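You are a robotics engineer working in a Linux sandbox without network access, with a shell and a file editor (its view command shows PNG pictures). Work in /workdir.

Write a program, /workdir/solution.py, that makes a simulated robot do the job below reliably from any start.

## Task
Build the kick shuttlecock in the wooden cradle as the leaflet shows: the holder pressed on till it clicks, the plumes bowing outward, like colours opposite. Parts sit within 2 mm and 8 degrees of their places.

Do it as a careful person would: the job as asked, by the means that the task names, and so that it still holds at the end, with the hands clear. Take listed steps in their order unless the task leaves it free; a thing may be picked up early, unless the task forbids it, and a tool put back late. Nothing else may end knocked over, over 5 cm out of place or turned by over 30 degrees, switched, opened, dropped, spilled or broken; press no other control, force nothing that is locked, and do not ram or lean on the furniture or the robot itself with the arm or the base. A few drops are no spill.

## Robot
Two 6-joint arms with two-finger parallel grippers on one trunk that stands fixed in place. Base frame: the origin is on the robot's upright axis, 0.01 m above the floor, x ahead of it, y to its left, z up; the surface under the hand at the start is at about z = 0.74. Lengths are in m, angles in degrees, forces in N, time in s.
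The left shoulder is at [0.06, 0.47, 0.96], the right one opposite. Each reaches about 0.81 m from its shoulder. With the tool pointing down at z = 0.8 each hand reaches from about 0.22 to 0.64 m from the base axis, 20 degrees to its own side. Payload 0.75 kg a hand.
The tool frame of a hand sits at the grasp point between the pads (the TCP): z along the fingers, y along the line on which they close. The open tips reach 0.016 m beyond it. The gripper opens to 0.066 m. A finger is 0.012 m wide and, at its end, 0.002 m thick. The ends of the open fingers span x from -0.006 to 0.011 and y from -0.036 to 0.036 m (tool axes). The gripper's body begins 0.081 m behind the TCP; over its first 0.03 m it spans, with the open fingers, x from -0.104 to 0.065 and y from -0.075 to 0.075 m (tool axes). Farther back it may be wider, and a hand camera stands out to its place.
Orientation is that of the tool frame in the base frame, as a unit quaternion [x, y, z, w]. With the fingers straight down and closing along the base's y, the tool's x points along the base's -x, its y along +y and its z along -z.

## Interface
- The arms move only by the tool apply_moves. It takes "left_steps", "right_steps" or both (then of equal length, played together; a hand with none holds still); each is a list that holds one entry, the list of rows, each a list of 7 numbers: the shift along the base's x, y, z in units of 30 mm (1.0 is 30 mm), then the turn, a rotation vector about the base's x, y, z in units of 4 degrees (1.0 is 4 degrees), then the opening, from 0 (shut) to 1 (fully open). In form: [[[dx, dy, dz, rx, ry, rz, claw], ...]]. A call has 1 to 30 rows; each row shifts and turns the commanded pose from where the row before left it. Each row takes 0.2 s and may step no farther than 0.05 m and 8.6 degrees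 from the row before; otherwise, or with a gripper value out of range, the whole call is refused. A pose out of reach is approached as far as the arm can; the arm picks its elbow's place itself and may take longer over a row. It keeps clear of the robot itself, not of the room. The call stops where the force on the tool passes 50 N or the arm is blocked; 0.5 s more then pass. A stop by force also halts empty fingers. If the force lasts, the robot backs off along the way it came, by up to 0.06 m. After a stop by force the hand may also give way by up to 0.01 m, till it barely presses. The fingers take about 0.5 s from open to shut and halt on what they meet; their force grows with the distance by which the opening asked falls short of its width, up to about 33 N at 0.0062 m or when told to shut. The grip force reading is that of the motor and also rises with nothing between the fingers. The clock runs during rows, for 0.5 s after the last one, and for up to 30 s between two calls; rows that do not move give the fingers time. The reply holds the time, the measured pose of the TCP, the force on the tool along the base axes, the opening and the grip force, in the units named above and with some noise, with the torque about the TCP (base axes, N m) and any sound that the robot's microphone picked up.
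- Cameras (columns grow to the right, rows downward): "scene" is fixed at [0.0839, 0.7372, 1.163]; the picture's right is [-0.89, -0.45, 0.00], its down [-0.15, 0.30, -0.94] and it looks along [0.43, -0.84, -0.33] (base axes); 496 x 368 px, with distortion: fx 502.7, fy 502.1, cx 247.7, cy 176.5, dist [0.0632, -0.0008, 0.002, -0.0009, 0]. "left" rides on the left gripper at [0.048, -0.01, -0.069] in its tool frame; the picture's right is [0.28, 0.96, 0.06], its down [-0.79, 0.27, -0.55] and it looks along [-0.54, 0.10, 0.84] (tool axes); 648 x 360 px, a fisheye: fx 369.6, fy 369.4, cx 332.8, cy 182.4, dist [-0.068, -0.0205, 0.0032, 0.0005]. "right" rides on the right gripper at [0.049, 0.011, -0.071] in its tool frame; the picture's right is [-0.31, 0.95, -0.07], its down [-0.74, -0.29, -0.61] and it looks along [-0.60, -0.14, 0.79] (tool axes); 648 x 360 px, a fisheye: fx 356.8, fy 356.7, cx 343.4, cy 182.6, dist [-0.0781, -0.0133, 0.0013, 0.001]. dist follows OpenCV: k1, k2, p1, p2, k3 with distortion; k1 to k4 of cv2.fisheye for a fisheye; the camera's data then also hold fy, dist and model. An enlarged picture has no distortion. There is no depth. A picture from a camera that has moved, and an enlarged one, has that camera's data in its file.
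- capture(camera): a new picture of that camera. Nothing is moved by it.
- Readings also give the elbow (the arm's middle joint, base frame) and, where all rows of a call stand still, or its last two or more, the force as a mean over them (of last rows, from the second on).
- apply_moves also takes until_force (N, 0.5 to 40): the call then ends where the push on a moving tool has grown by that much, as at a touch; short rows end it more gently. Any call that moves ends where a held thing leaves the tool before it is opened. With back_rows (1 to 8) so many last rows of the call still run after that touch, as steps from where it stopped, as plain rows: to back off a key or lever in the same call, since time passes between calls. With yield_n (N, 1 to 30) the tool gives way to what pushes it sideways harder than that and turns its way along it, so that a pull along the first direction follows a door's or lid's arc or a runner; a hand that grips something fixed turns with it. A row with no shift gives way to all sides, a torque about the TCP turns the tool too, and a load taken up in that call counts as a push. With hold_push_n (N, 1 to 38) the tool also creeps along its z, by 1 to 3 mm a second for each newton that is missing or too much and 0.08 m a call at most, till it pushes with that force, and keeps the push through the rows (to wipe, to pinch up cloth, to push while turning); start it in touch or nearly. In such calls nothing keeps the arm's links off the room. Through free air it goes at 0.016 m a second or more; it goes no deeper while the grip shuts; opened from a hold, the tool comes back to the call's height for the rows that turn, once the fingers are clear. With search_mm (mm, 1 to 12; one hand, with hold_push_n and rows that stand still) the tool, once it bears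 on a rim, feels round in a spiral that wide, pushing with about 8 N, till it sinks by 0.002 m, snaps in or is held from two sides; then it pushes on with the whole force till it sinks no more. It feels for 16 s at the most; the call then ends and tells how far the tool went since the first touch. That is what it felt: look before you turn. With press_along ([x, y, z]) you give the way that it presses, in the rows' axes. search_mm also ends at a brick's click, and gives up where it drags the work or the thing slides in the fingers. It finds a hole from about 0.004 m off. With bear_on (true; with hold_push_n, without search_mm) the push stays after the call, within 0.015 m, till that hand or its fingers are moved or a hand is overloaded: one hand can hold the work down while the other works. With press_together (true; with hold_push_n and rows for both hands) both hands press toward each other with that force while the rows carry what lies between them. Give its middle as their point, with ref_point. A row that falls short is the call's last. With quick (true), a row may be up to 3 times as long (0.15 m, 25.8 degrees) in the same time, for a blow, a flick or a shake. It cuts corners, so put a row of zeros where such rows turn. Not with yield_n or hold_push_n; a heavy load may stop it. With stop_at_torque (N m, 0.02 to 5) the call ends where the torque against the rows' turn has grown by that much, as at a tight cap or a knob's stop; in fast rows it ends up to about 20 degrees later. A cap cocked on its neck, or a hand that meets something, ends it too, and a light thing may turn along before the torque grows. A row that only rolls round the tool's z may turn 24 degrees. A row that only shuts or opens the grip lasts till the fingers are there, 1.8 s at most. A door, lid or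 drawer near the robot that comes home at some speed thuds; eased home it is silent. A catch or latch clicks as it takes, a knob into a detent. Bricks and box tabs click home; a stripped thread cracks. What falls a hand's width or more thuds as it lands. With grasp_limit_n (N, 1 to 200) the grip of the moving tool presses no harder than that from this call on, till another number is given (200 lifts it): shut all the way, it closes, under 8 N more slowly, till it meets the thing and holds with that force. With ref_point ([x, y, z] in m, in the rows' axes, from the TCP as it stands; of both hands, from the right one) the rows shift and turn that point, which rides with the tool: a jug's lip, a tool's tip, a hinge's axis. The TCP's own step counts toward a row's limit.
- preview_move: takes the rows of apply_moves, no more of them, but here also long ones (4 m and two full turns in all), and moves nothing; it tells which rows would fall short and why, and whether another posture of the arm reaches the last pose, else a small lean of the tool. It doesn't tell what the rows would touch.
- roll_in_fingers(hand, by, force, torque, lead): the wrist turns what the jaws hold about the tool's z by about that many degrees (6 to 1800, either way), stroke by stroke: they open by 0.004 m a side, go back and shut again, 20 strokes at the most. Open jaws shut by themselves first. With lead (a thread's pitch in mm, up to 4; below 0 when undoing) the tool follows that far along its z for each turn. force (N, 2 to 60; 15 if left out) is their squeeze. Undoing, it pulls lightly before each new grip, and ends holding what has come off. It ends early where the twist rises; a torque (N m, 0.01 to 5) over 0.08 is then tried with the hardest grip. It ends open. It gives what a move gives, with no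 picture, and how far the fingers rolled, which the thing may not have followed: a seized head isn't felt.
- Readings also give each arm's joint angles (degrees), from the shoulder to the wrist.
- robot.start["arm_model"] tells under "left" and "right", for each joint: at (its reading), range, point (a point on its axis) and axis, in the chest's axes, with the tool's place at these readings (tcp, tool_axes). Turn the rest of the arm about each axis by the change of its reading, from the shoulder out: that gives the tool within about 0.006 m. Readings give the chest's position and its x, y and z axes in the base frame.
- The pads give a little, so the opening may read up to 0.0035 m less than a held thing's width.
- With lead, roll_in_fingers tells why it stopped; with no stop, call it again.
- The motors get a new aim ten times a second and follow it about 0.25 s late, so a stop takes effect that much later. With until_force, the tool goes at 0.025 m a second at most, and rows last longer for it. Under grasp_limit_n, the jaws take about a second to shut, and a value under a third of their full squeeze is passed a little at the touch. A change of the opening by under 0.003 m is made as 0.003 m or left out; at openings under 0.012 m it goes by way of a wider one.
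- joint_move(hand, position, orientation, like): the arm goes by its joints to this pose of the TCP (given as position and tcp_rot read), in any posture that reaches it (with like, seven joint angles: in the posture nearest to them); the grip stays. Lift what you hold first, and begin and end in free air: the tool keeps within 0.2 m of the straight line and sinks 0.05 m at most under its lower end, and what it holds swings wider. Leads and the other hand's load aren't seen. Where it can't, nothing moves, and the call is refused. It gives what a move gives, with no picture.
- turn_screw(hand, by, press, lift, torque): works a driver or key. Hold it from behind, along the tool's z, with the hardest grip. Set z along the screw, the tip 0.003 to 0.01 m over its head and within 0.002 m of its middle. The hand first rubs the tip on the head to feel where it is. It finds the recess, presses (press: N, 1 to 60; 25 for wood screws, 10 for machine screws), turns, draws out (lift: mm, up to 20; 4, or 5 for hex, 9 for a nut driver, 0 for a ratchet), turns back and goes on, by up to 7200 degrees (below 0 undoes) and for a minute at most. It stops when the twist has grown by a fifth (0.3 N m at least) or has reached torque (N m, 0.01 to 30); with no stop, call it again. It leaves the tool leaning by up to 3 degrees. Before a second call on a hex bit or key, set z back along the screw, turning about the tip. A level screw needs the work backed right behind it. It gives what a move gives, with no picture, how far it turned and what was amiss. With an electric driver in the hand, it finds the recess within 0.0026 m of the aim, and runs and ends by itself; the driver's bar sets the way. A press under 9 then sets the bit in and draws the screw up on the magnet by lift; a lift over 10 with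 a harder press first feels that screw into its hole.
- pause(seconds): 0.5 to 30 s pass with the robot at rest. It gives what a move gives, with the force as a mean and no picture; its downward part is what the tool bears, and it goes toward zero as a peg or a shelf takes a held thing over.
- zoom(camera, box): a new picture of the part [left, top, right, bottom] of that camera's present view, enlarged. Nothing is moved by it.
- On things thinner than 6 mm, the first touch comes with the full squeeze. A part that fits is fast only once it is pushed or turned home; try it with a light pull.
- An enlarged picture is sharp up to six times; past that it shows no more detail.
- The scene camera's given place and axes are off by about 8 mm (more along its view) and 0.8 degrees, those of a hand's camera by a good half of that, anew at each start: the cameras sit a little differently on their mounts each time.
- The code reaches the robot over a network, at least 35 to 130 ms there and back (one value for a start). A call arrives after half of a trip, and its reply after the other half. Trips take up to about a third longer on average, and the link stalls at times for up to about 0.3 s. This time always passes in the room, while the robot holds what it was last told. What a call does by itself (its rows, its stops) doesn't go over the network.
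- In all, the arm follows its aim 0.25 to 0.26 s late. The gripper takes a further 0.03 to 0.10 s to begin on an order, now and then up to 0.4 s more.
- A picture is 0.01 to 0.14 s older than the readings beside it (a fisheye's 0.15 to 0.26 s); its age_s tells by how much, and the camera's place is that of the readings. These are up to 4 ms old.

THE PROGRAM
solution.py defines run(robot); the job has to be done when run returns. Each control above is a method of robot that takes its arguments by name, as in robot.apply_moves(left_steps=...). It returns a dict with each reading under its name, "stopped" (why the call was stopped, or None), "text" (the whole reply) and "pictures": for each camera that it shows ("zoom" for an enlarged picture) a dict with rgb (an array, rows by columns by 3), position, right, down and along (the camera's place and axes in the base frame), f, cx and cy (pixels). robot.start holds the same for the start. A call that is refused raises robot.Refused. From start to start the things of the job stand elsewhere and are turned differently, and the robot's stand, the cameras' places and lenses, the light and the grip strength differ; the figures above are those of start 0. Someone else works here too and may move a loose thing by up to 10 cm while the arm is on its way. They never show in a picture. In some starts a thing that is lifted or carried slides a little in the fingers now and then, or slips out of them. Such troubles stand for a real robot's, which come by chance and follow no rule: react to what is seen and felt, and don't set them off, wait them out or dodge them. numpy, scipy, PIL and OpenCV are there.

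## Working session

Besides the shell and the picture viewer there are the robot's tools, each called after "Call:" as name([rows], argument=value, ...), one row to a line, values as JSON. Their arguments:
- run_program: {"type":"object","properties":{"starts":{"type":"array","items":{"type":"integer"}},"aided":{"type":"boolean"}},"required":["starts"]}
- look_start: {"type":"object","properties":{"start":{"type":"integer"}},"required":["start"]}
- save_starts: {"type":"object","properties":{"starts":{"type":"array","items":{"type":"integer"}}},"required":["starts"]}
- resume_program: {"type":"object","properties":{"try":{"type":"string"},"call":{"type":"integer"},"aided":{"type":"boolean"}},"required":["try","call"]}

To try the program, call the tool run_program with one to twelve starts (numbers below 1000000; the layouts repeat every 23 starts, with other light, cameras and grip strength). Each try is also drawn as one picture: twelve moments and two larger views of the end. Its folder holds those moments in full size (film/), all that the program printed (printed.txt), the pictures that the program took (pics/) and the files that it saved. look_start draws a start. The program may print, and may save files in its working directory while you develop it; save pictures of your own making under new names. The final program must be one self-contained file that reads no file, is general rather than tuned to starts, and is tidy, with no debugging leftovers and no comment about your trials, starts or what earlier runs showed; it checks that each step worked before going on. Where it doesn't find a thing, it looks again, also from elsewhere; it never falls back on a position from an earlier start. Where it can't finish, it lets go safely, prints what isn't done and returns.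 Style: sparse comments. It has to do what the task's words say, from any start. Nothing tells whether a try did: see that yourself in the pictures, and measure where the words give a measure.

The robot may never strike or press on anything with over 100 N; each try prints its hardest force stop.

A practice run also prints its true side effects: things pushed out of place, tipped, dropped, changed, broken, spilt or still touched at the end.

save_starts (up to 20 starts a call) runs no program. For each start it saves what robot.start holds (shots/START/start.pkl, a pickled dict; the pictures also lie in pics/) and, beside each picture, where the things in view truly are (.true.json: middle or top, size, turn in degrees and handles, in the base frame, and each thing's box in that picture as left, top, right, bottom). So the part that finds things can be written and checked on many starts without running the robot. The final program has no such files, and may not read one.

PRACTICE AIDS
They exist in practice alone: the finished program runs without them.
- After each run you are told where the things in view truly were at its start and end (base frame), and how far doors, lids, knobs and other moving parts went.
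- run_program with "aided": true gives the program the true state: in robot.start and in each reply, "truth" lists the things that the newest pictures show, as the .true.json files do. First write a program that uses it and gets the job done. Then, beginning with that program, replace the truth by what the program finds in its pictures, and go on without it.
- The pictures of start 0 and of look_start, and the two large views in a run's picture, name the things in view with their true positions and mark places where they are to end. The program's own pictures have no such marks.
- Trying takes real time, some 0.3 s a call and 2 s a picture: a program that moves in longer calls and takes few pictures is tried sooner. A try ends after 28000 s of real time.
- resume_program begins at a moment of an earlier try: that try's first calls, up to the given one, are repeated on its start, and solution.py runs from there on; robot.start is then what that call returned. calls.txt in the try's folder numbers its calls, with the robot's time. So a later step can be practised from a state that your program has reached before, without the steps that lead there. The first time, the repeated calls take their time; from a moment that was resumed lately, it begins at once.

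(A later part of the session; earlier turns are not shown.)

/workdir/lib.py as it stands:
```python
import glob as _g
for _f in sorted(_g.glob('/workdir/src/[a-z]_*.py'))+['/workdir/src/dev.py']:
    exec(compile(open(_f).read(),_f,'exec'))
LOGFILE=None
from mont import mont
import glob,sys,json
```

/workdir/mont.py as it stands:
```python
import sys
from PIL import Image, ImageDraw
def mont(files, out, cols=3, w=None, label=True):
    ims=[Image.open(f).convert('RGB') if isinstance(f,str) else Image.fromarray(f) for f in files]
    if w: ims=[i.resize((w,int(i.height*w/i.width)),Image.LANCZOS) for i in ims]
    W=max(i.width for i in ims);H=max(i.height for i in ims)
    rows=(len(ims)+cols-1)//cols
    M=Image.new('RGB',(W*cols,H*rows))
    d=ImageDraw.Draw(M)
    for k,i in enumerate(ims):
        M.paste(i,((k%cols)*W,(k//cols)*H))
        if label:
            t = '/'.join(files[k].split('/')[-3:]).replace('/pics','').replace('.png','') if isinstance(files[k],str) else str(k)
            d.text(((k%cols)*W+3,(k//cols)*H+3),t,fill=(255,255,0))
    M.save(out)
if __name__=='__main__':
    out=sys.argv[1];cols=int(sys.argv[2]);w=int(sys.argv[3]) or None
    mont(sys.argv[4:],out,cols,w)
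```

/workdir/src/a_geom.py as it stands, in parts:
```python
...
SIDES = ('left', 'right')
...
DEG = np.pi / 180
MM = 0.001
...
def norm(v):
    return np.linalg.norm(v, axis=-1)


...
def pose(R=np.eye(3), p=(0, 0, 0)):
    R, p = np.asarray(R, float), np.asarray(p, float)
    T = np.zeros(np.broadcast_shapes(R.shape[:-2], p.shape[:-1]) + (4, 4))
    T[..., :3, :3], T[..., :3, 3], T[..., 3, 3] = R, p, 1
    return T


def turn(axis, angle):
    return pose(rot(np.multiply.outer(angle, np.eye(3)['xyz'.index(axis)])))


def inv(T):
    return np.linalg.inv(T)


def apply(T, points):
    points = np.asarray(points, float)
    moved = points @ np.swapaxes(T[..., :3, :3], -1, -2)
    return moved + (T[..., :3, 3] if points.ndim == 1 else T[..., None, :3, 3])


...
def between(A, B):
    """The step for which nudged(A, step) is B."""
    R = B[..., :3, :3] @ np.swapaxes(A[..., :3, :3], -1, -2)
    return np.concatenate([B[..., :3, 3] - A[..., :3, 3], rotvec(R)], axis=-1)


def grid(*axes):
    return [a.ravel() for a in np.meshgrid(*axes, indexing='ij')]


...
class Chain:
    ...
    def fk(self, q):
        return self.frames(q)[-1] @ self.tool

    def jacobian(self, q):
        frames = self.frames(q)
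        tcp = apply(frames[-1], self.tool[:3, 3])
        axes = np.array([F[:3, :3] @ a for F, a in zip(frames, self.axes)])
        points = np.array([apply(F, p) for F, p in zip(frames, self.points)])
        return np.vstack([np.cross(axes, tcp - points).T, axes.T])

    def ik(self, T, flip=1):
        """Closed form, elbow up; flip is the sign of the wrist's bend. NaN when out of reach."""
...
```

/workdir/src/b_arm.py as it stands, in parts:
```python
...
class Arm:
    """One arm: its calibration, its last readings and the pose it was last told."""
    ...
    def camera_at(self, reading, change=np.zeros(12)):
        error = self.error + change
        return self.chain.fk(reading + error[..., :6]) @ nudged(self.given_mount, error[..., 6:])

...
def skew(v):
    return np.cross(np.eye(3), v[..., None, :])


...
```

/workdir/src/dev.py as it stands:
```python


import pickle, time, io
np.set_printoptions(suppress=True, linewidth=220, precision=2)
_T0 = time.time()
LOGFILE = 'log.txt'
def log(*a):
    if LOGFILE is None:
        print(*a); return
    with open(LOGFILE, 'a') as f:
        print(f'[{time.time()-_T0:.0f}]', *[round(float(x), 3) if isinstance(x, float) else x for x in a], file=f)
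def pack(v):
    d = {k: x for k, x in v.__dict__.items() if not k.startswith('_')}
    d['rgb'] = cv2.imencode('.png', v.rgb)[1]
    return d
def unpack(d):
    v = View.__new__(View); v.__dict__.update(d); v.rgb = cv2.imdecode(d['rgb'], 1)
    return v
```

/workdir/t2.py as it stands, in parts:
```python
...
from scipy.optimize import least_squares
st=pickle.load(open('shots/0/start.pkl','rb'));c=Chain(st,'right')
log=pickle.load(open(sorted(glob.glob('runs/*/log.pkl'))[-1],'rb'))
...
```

View /workdir/v/a.png

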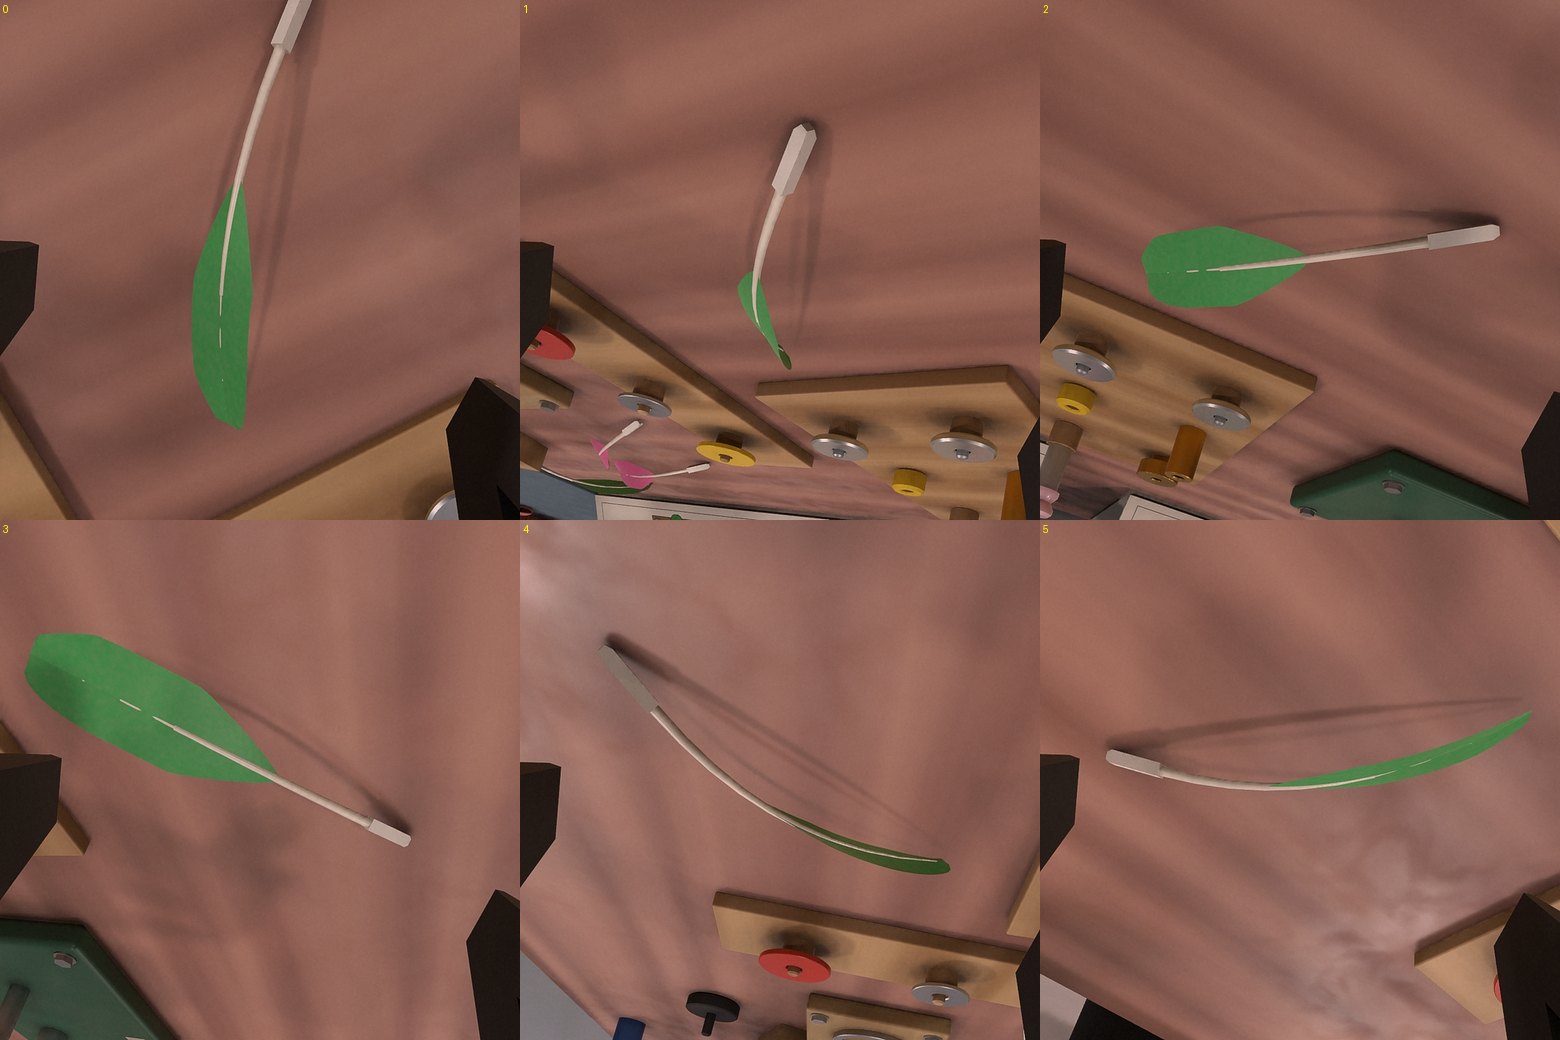

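View /workdir/v/b.png

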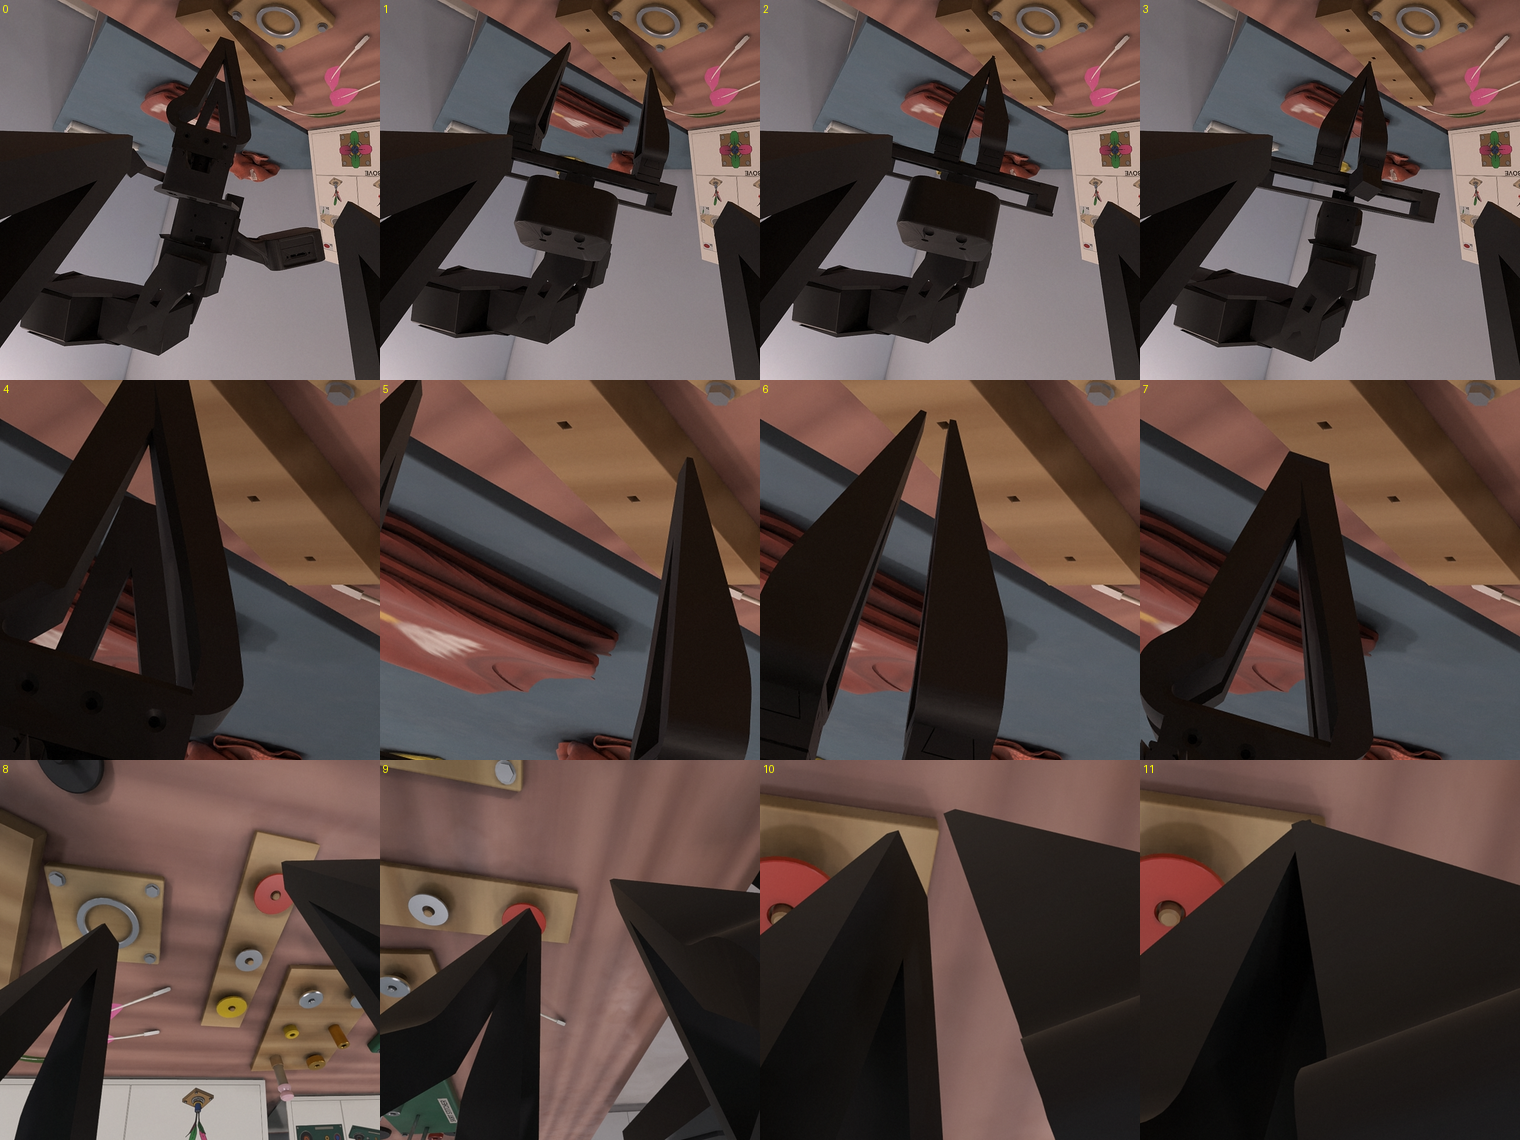

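```bash
cd /workdir && cat > t4.py <<'EOF'
from lib import *
class R: pass
r=R();r.start=pickle.load(open('shots/0/start.pkl','rb'))
arms={s:Arm(r,s) for s in SIDES}
rng=np.random.default_rng(1)
Q=np.round(rng.uniform([10,-15,30,-50,25,-110],[75,55,125,50,115,150],(30000,6))/5)*5*DEG
T=arms['right'].chain.fk(Q);p=T[:,:3,3]
ok=(p[:,2]>0.93)&(p[:,2]<1.04)&(p[:,0]>0.27)&(p[:,0]<0.58)&(T[:,2,2]<-0.72)&(p[:,1]<0.05)
Q=Q[ok][:2500];print(len(Q))
gx,gy=grid(np.arange(.22,.76,.04),np.arange(-.46,.461,.04));G=np.c_[gx,gy,gx*0+.75]
ly,lz=grid(np.arange(-.25,.31,.08),np.arange(0,.25,.06));L=np.c_[.72+lz*.7,ly,.76+lz]
def vis(C,P):
    l=apply(inv(C),P);x=l[...,0]/l[...,2];y=l[...,1]/l[...,2]
    return (l[...,2]>0)&(abs(x)<.95)&(abs(y)<.95)&((y<-.15)|(abs(x)<.3)),norm(l)
def slopes(a,q):
    m=a.camera_at(q);return m,between(m,a.camera_at(q,1e-6*np.eye(12))).T/1e-6
def gauge(m):
    d=m[:3,3]-[.5,0,.75];g=np.zeros((6,7));g[:3,:3]=np.eye(3);g[:3,3:6]=-skew(d);g[3:,3:6]=np.eye(3);g[:3,6]=d;return g
I=np.zeros((len(Q),31,31));cov=np.zeros((len(Q),len(G)));feat=np.zeros(len(Q))
for k,s in enumerate(SIDES):
    a=arms[s];C=a.camera_at(Q)
    v,d=vis(C,G);cov+=v&(d<.5)&((C[:,2,3:]-.75)/d>.62)
    v,d=vis(C,L);ft=v.mean(1);feat+=ft/2
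    for i,q in enumerate(Q):
        m,S=slopes(a,q);J=np.zeros((6,31));J[:,12*k:12*k+12]=S;J[:,24:]=gauge(m)
        J*=np.repeat([1/.4e-3,1/(.06*DEG)],3)[:,None];I[i]+=J.T@J*min(1,ft[i]/.5)**2
W=[]
for yaw in(-40,45,130):
  for lean in (20,55):
    for roll in (-120,0,120):
        q=arms['right'].chain.ik(pose(p=[.46,-.12,.8])@turn('z',yaw*DEG)@turn('y',(180-lean)*DEG)@turn('z',roll*DEG))
        if np.isfinite(q).all():
          for k,s in enumerate(SIDES):
            a=arms[s];m,S=slopes(a,q);pt=a.chain.fk(q)[:3,3];J=np.zeros((3,31));J[:,12*k:12*k+12]=S[:3]-skew(pt-m[:3,3])@S[3:];W.append(J.copy())
            J[:,12*k:12*k+6]-=a.chain.jacobian(q)[:3];W.append(J*2)
W=np.vstack(W);WW=W.T@W/len(W)*3
P0=np.diag(np.r_[np.tile(1/np.r_[np.array([1,1,1,2.5,2.5,4])*DEG,[5*MM]*3,[.6*DEG]*3],2),np.ones(7)]**2)
def cost(H,c):
    return np.sqrt(np.einsum('...ij,ij->...',np.linalg.inv(H),WW))/MM,(np.maximum(0,4-c)**2).mean(-1)
sel=list(rng.choice(len(Q),12))
for it in range(48):
    sel.pop(0);a,b=cost(P0+I[sel].sum(0)+I,cov[sel].sum(0)+cov);c=a+b-0.12*np.minimum(feat,.5);c[sel]=9;sel.append(int(np.argmin(c)))
print(cost(P0+I[sel].sum(0),cov[sel].sum(0)))
sel.sort(key=lambda i:Q[i,5])
for i in sel:print((Q[i]/DEG).round().astype(int).tolist(),arms['right'].chain.fk(Q[i])[:3,3],feat[i].round(2))
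print(cov[sel].sum(0).reshape(14,-1).astype(int))
EOF
python t4.py
```

```text
2500
(np.float64(0.7582992944167136), np.float64(0.06845238095238096))
[15, -5, 110, -10, 70, -70] [ 0.4  -0.41  0.99] 0.19
[15, 5, 110, -35, 35, -50] [ 0.53 -0.41  0.97] 0.75
[15, 40, 40, 30, 115, -25] [ 0.5  -0.26  1.03] 0.49
[15, 25, 75, -10, 110, -10] [ 0.43 -0.4   0.98] 0.01
[60, 45, 40, -40, 80, -10] [ 0.47 -0.01  1.01] 0.68
[50, 0, 115, 40, 40, -5] [ 0.27 -0.09  0.98] 0.5
[20, 15, 90, 20, 90, 10] [ 0.39 -0.28  0.98] 0.05
[15, 5, 100, 10, 100, 20] [ 0.33 -0.36  1.  ] 0.0
[15, 5, 105, 35, 45, 25] [ 0.48 -0.27  0.99] 0.55
[60, 15, 80, -15, 100, 30] [ 0.3  -0.16  1.02] 0.42
[35, 35, 50, 10, 60, 105] [ 0.56 -0.08  1.04] 0.48
[70, 30, 60, -40, 95, 145] [ 0.35 -0.06  1.04] 0.41
[[2 3 4 4 4 4 2 4 4 3 4 3 3 5 6 5 4 3 4 5 4 4 3 3]
 [3 5 5 5 5 4 4 5 5 6 6 5 5 7 6 5 6 4 4 4 5 5 5 4]
 [4 5 5 5 5 4 5 6 6 6 6 7 7 7 6 6 6 6 4 4 5 5 5 4]
 [5 5 5 5 5 5 6 6 6 7 7 6 7 7 7 6 6 6 5 4 5 5 5 4]
 [4 4 4 5 7 7 7 5 6 6 7 7 5 5 6 6 6 5 5 6 4 4 4 4]
 [4 4 4 5 5 6 6 6 7 5 5 5 5 5 5 6 6 6 6 4 4 4 4 4]
 [3 4 4 5 6 6 6 6 8 7 5 6 8 6 8 8 7 6 6 6 5 5 4 3]
 [4 4 5 6 6 6 6 7 8 7 4 6 7 7 7 8 7 6 6 6 6 4 4 4]
 [4 4 5 6 4 6 6 7 7 6 5 6 7 7 7 8 6 5 6 4 4 4 4 4]
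 [4 4 5 4 4 5 6 7 7 7 8 8 7 7 7 8 6 6 4 4 3 4 4 4]
 [4 4 4 4 4 4 4 6 4 7 6 8 7 7 7 6 6 5 4 4 4 4 4 4]
 [4 4 5 5 4 4 5 6 4 7 6 7 7 7 7 6 5 4 4 4 5 5 4 4]
 [4 4 4 5 4 4 5 5 5 6 6 5 5 6 5 5 7 4 4 5 5 4 3 3]
 [4 4 4 4 5 4 3 4 4 5 4 4 4 5 5 4 4 4 4 5 5 4 3 4]]
```

```bash
cd /workdir && ls -la . src runs v | head -100 && cat src/a_geom.py
```

```text
.:
total 100
drwxr-xr-x  8 agent agent  4096 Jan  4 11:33 .
drwxr-xr-x 22 root  root   4096 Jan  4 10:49 ..
-rw-r--r--  1 agent agent   920 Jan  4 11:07 an1.py
-rw-r--r--  1 agent agent  1485 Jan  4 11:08 an2.py
-rw-r--r--  1 agent agent  1963 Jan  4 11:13 an3.py
-rw-r--r--  1 agent agent   197 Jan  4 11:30 lib.py
-rw-r--r--  1 agent agent   866 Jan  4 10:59 mont.py
drwxr-xr-x  2 agent agent  4096 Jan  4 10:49 pics
-rw-r--r--  1 agent agent   834 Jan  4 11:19 plot.py
drwxr-xr-x 14 agent agent  4096 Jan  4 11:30 runs
-rw-r--r--  1 agent agent  3719 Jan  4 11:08 sfm.py
drwxr-xr-x 27 agent agent  4096 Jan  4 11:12 shots
-rw-r--r--  1 agent agent 19852 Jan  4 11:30 solution.py
drwxr-xr-x  2 agent agent  4096 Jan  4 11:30 src
drwxr-xr-x  3 agent agent  4096 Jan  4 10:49 start0
-rw-r--r--  1 agent agent   504 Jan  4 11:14 t1.py
-rw-r--r--  1 agent agent  1169 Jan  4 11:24 t2.py
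-rw-r--r--  1 agent agent   368 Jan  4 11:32 t3.py
-rw-r--r--  1 agent agent  2554 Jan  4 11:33 t4.py
drwxr-xr-x  2 agent agent  4096 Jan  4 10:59 v

runs:
total 56
drwxr-xr-x 14 agent agent 4096 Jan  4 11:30 .
drwxr-xr-x  8 agent agent 4096 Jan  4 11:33 ..
drwxr-xr-x  3 agent agent 4096 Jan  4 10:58 002_start1
drwxr-xr-x  4 agent agent 4096 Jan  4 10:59 003_start0
drwxr-xr-x  4 agent agent 4096 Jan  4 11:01 004_start0
drwxr-xr-x  4 agent agent 4096 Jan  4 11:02 005_start0
drwxr-xr-x  4 agent agent 4096 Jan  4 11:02 005_start2
drwxr-xr-x  4 agent agent 4096 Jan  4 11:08 006_start0
drwxr-xr-x  4 agent agent 4096 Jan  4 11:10 006_start2
drwxr-xr-x  4 agent agent 4096 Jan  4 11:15 008_start0
drwxr-xr-x  4 agent agent 4096 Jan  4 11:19 009_start0
drwxr-xr-x  4 agent agent 4096 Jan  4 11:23 010_start0
drwxr-xr-x  4 agent agent 4096 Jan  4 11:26 011_start0
drwxr-xr-x  4 agent agent 4096 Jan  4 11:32 012_start0

src:
total 36
drwxr-xr-x 2 agent agent  4096 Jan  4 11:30 .
drwxr-xr-x 8 agent agent  4096 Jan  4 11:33 ..
-rw-r--r-- 1 agent agent  5202 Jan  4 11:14 a_geom.py
-rw-r--r-- 1 agent agent 10695 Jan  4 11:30 b_arm.py
-rw-r--r-- 1 agent agent   594 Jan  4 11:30 dev.py
-rw-r--r-- 1 agent agent  1579 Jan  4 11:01 kin0.py

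v:
total 3920
drwxr-xr-x 2 agent agent    4096 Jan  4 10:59 .
drwxr-xr-x 8 agent agent    4096 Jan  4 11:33 ..
-rw-r--r-- 1 agent agent 1870279 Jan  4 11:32 a.png
-rw-r--r-- 1 agent agent 2131399 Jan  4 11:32 b.png
import cv2
import numpy as np
from scipy import ndimage, sparse
from scipy.sparse.linalg import spsolve
from scipy.spatial.transform import Rotation

SIDES = ('left', 'right')
UP = np.array([0.0, 0.0, 1.0])
DEG = np.pi / 180
MM = 0.001


class Trouble(Exception):
    """A step that did not work."""


# ---------------------------------------------------------------- geometry

def norm(v):
    return np.linalg.norm(v, axis=-1)


def unit(v):
    v = np.asarray(v, float)
    return v / np.maximum(norm(v), 1e-12)[..., None]


def dot(a, b):
    return np.sum(a * b, axis=-1)


def rot(v):
    v = np.array(v, float)
    return Rotation.from_rotvec(v.reshape(-1, 3)).as_matrix().reshape(v.shape + (3,))


def rotvec(R):
    return Rotation.from_matrix(np.array(R).reshape(-1, 3, 3)).as_rotvec().reshape(R.shape[:-1])


def pose(R=np.eye(3), p=(0, 0, 0)):
    R, p = np.asarray(R, float), np.asarray(p, float)
    T = np.zeros(np.broadcast_shapes(R.shape[:-2], p.shape[:-1]) + (4, 4))
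    T[..., :3, :3], T[..., :3, 3], T[..., 3, 3] = R, p, 1
    return T


def turn(axis, angle):
    return pose(rot(np.multiply.outer(angle, np.eye(3)['xyz'.index(axis)])))


def inv(T):
    return np.linalg.inv(T)


def apply(T, points):
    points = np.asarray(points, float)
    moved = points @ np.swapaxes(T[..., :3, :3], -1, -2)
    return moved + (T[..., :3, 3] if points.ndim == 1 else T[..., None, :3, 3])


def shifted(T, by):
    return pose(T[..., :3, :3], T[..., :3, 3] + by)


def nudged(T, step):
    """T shifted by step[:3] and turned about its own origin by step[3:]."""
    return pose(rot(step[..., 3:]) @ T[..., :3, :3], T[..., :3, 3] + step[..., :3])


def between(A, B):
    """The step for which nudged(A, step) is B."""
    R = B[..., :3, :3] @ np.swapaxes(A[..., :3, :3], -1, -2)
    return np.concatenate([B[..., :3, 3] - A[..., :3, 3], rotvec(R)], axis=-1)


def grid(*axes):
    return [a.ravel() for a in np.meshgrid(*axes, indexing='ij')]


def angle_about(axis, a, b):
    return np.arctan2(dot(np.cross(a, b), axis), dot(a, b) - dot(a, axis) * dot(b, axis))


def wrap(angle, period=2 * np.pi):
    return (angle + period / 2) % period - period / 2


class Chain:
    """Kinematics of one arm: a waist, two pitch joints and a spherical wrist."""
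    USED = [0, 1, 3, 4, 5, 6]

    def __init__(self, start, side):
        model = start['arm_model'][side]
        chest = pose(np.transpose(start['chest axes']), start['chest position'])
        self.q0 = np.radians(model['at'])[self.USED]
        self.range = np.radians(model['range'])[self.USED]
        self.points = apply(chest, np.array(model['point'])[self.USED])
        self.axes = unit(np.array(model['axis'])[self.USED] @ chest[:3, :3].T)
        tool = chest @ pose(np.transpose(model['tool_axes']), model['tcp'])
        self.tool = pose(rot(rotvec(tool[:3, :3])), tool[:3, 3])
        self.shoulder = self.points[1]

    def frames(self, q):
        R = rot((q - self.q0)[..., None] * self.axes)
        steps = pose(R, self.points - (R @ self.points[:, :, None])[..., 0])
        out = [steps[..., 0, :, :]]
        for i in range(1, 6):
            out.append(out[-1] @ steps[..., i, :, :])
        return out

    def fk(self, q):
        return self.frames(q)[-1] @ self.tool

    def jacobian(self, q):
        frames = self.frames(q)
        tcp = apply(frames[-1], self.tool[:3, 3])
        axes = np.array([F[:3, :3] @ a for F, a in zip(frames, self.axes)])
        points = np.array([apply(F, p) for F, p in zip(frames, self.points)])
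        return np.vstack([np.cross(axes, tcp - points).T, axes.T])

    def ik(self, T, flip=1):
        """Closed form, elbow up; flip is the sign of the wrist's bend. NaN when out of reach."""
        a, P = self.axes, self.points
        move = T @ inv(self.tool)
        reach = apply(move, P[4]) - P[1]
        upper, fore, span = norm(P[2] - P[1]), norm(P[4] - P[2]), norm(reach)
        d = np.zeros(reach.shape[:-1] + (6,))
        bend = (span ** 2 - upper ** 2 - fore ** 2) / (2 * upper * fore)
        d[..., 0] = angle_about(a[0], P[4] - P[1], reach)
        d[..., 2] = np.arccos(np.clip(bend, -1, 1)) - angle_about(a[2], P[2] - P[1], P[4] - P[2])

        def joint(i):
            return rot(d[..., i, None] * a[i])

        def back(R, v):
            return np.einsum('...ji,...j->...i', R, v)

        d[..., 1] = angle_about(a[1], P[2] - P[1] + joint(2) @ (P[4] - P[2]), back(joint(0), reach))
        rest = np.swapaxes(joint(0) @ joint(1) @ joint(2), -1, -2) @ move[..., :3, :3]
        forward = a[3] * np.sign(a[3] @ (P[4] - P[2]))
        along = rest @ self.tool[:3, 2]
        d[..., 4] = flip * np.arccos(np.clip(along @ forward, -1, 1)) - angle_about(a[4], forward, self.tool[:3, 2])
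        d[..., 3] = angle_about(a[3], joint(4) @ self.tool[:3, 2], along)
        d[..., 5] = angle_about(a[5], self.tool[:3, 0], back(joint(3) @ joint(4), rest @ self.tool[:3, 0]))
        return np.where((np.abs(bend) < 1)[..., None], wrap(self.q0 + d), np.nan)

    def refine(self, T, q):
        for _ in range(4):
            J = self.jacobian(q)
            q = q + np.linalg.solve(J.T @ J + 1e-5 * np.eye(6), J.T @ between(self.fk(q), T))
        return q
```

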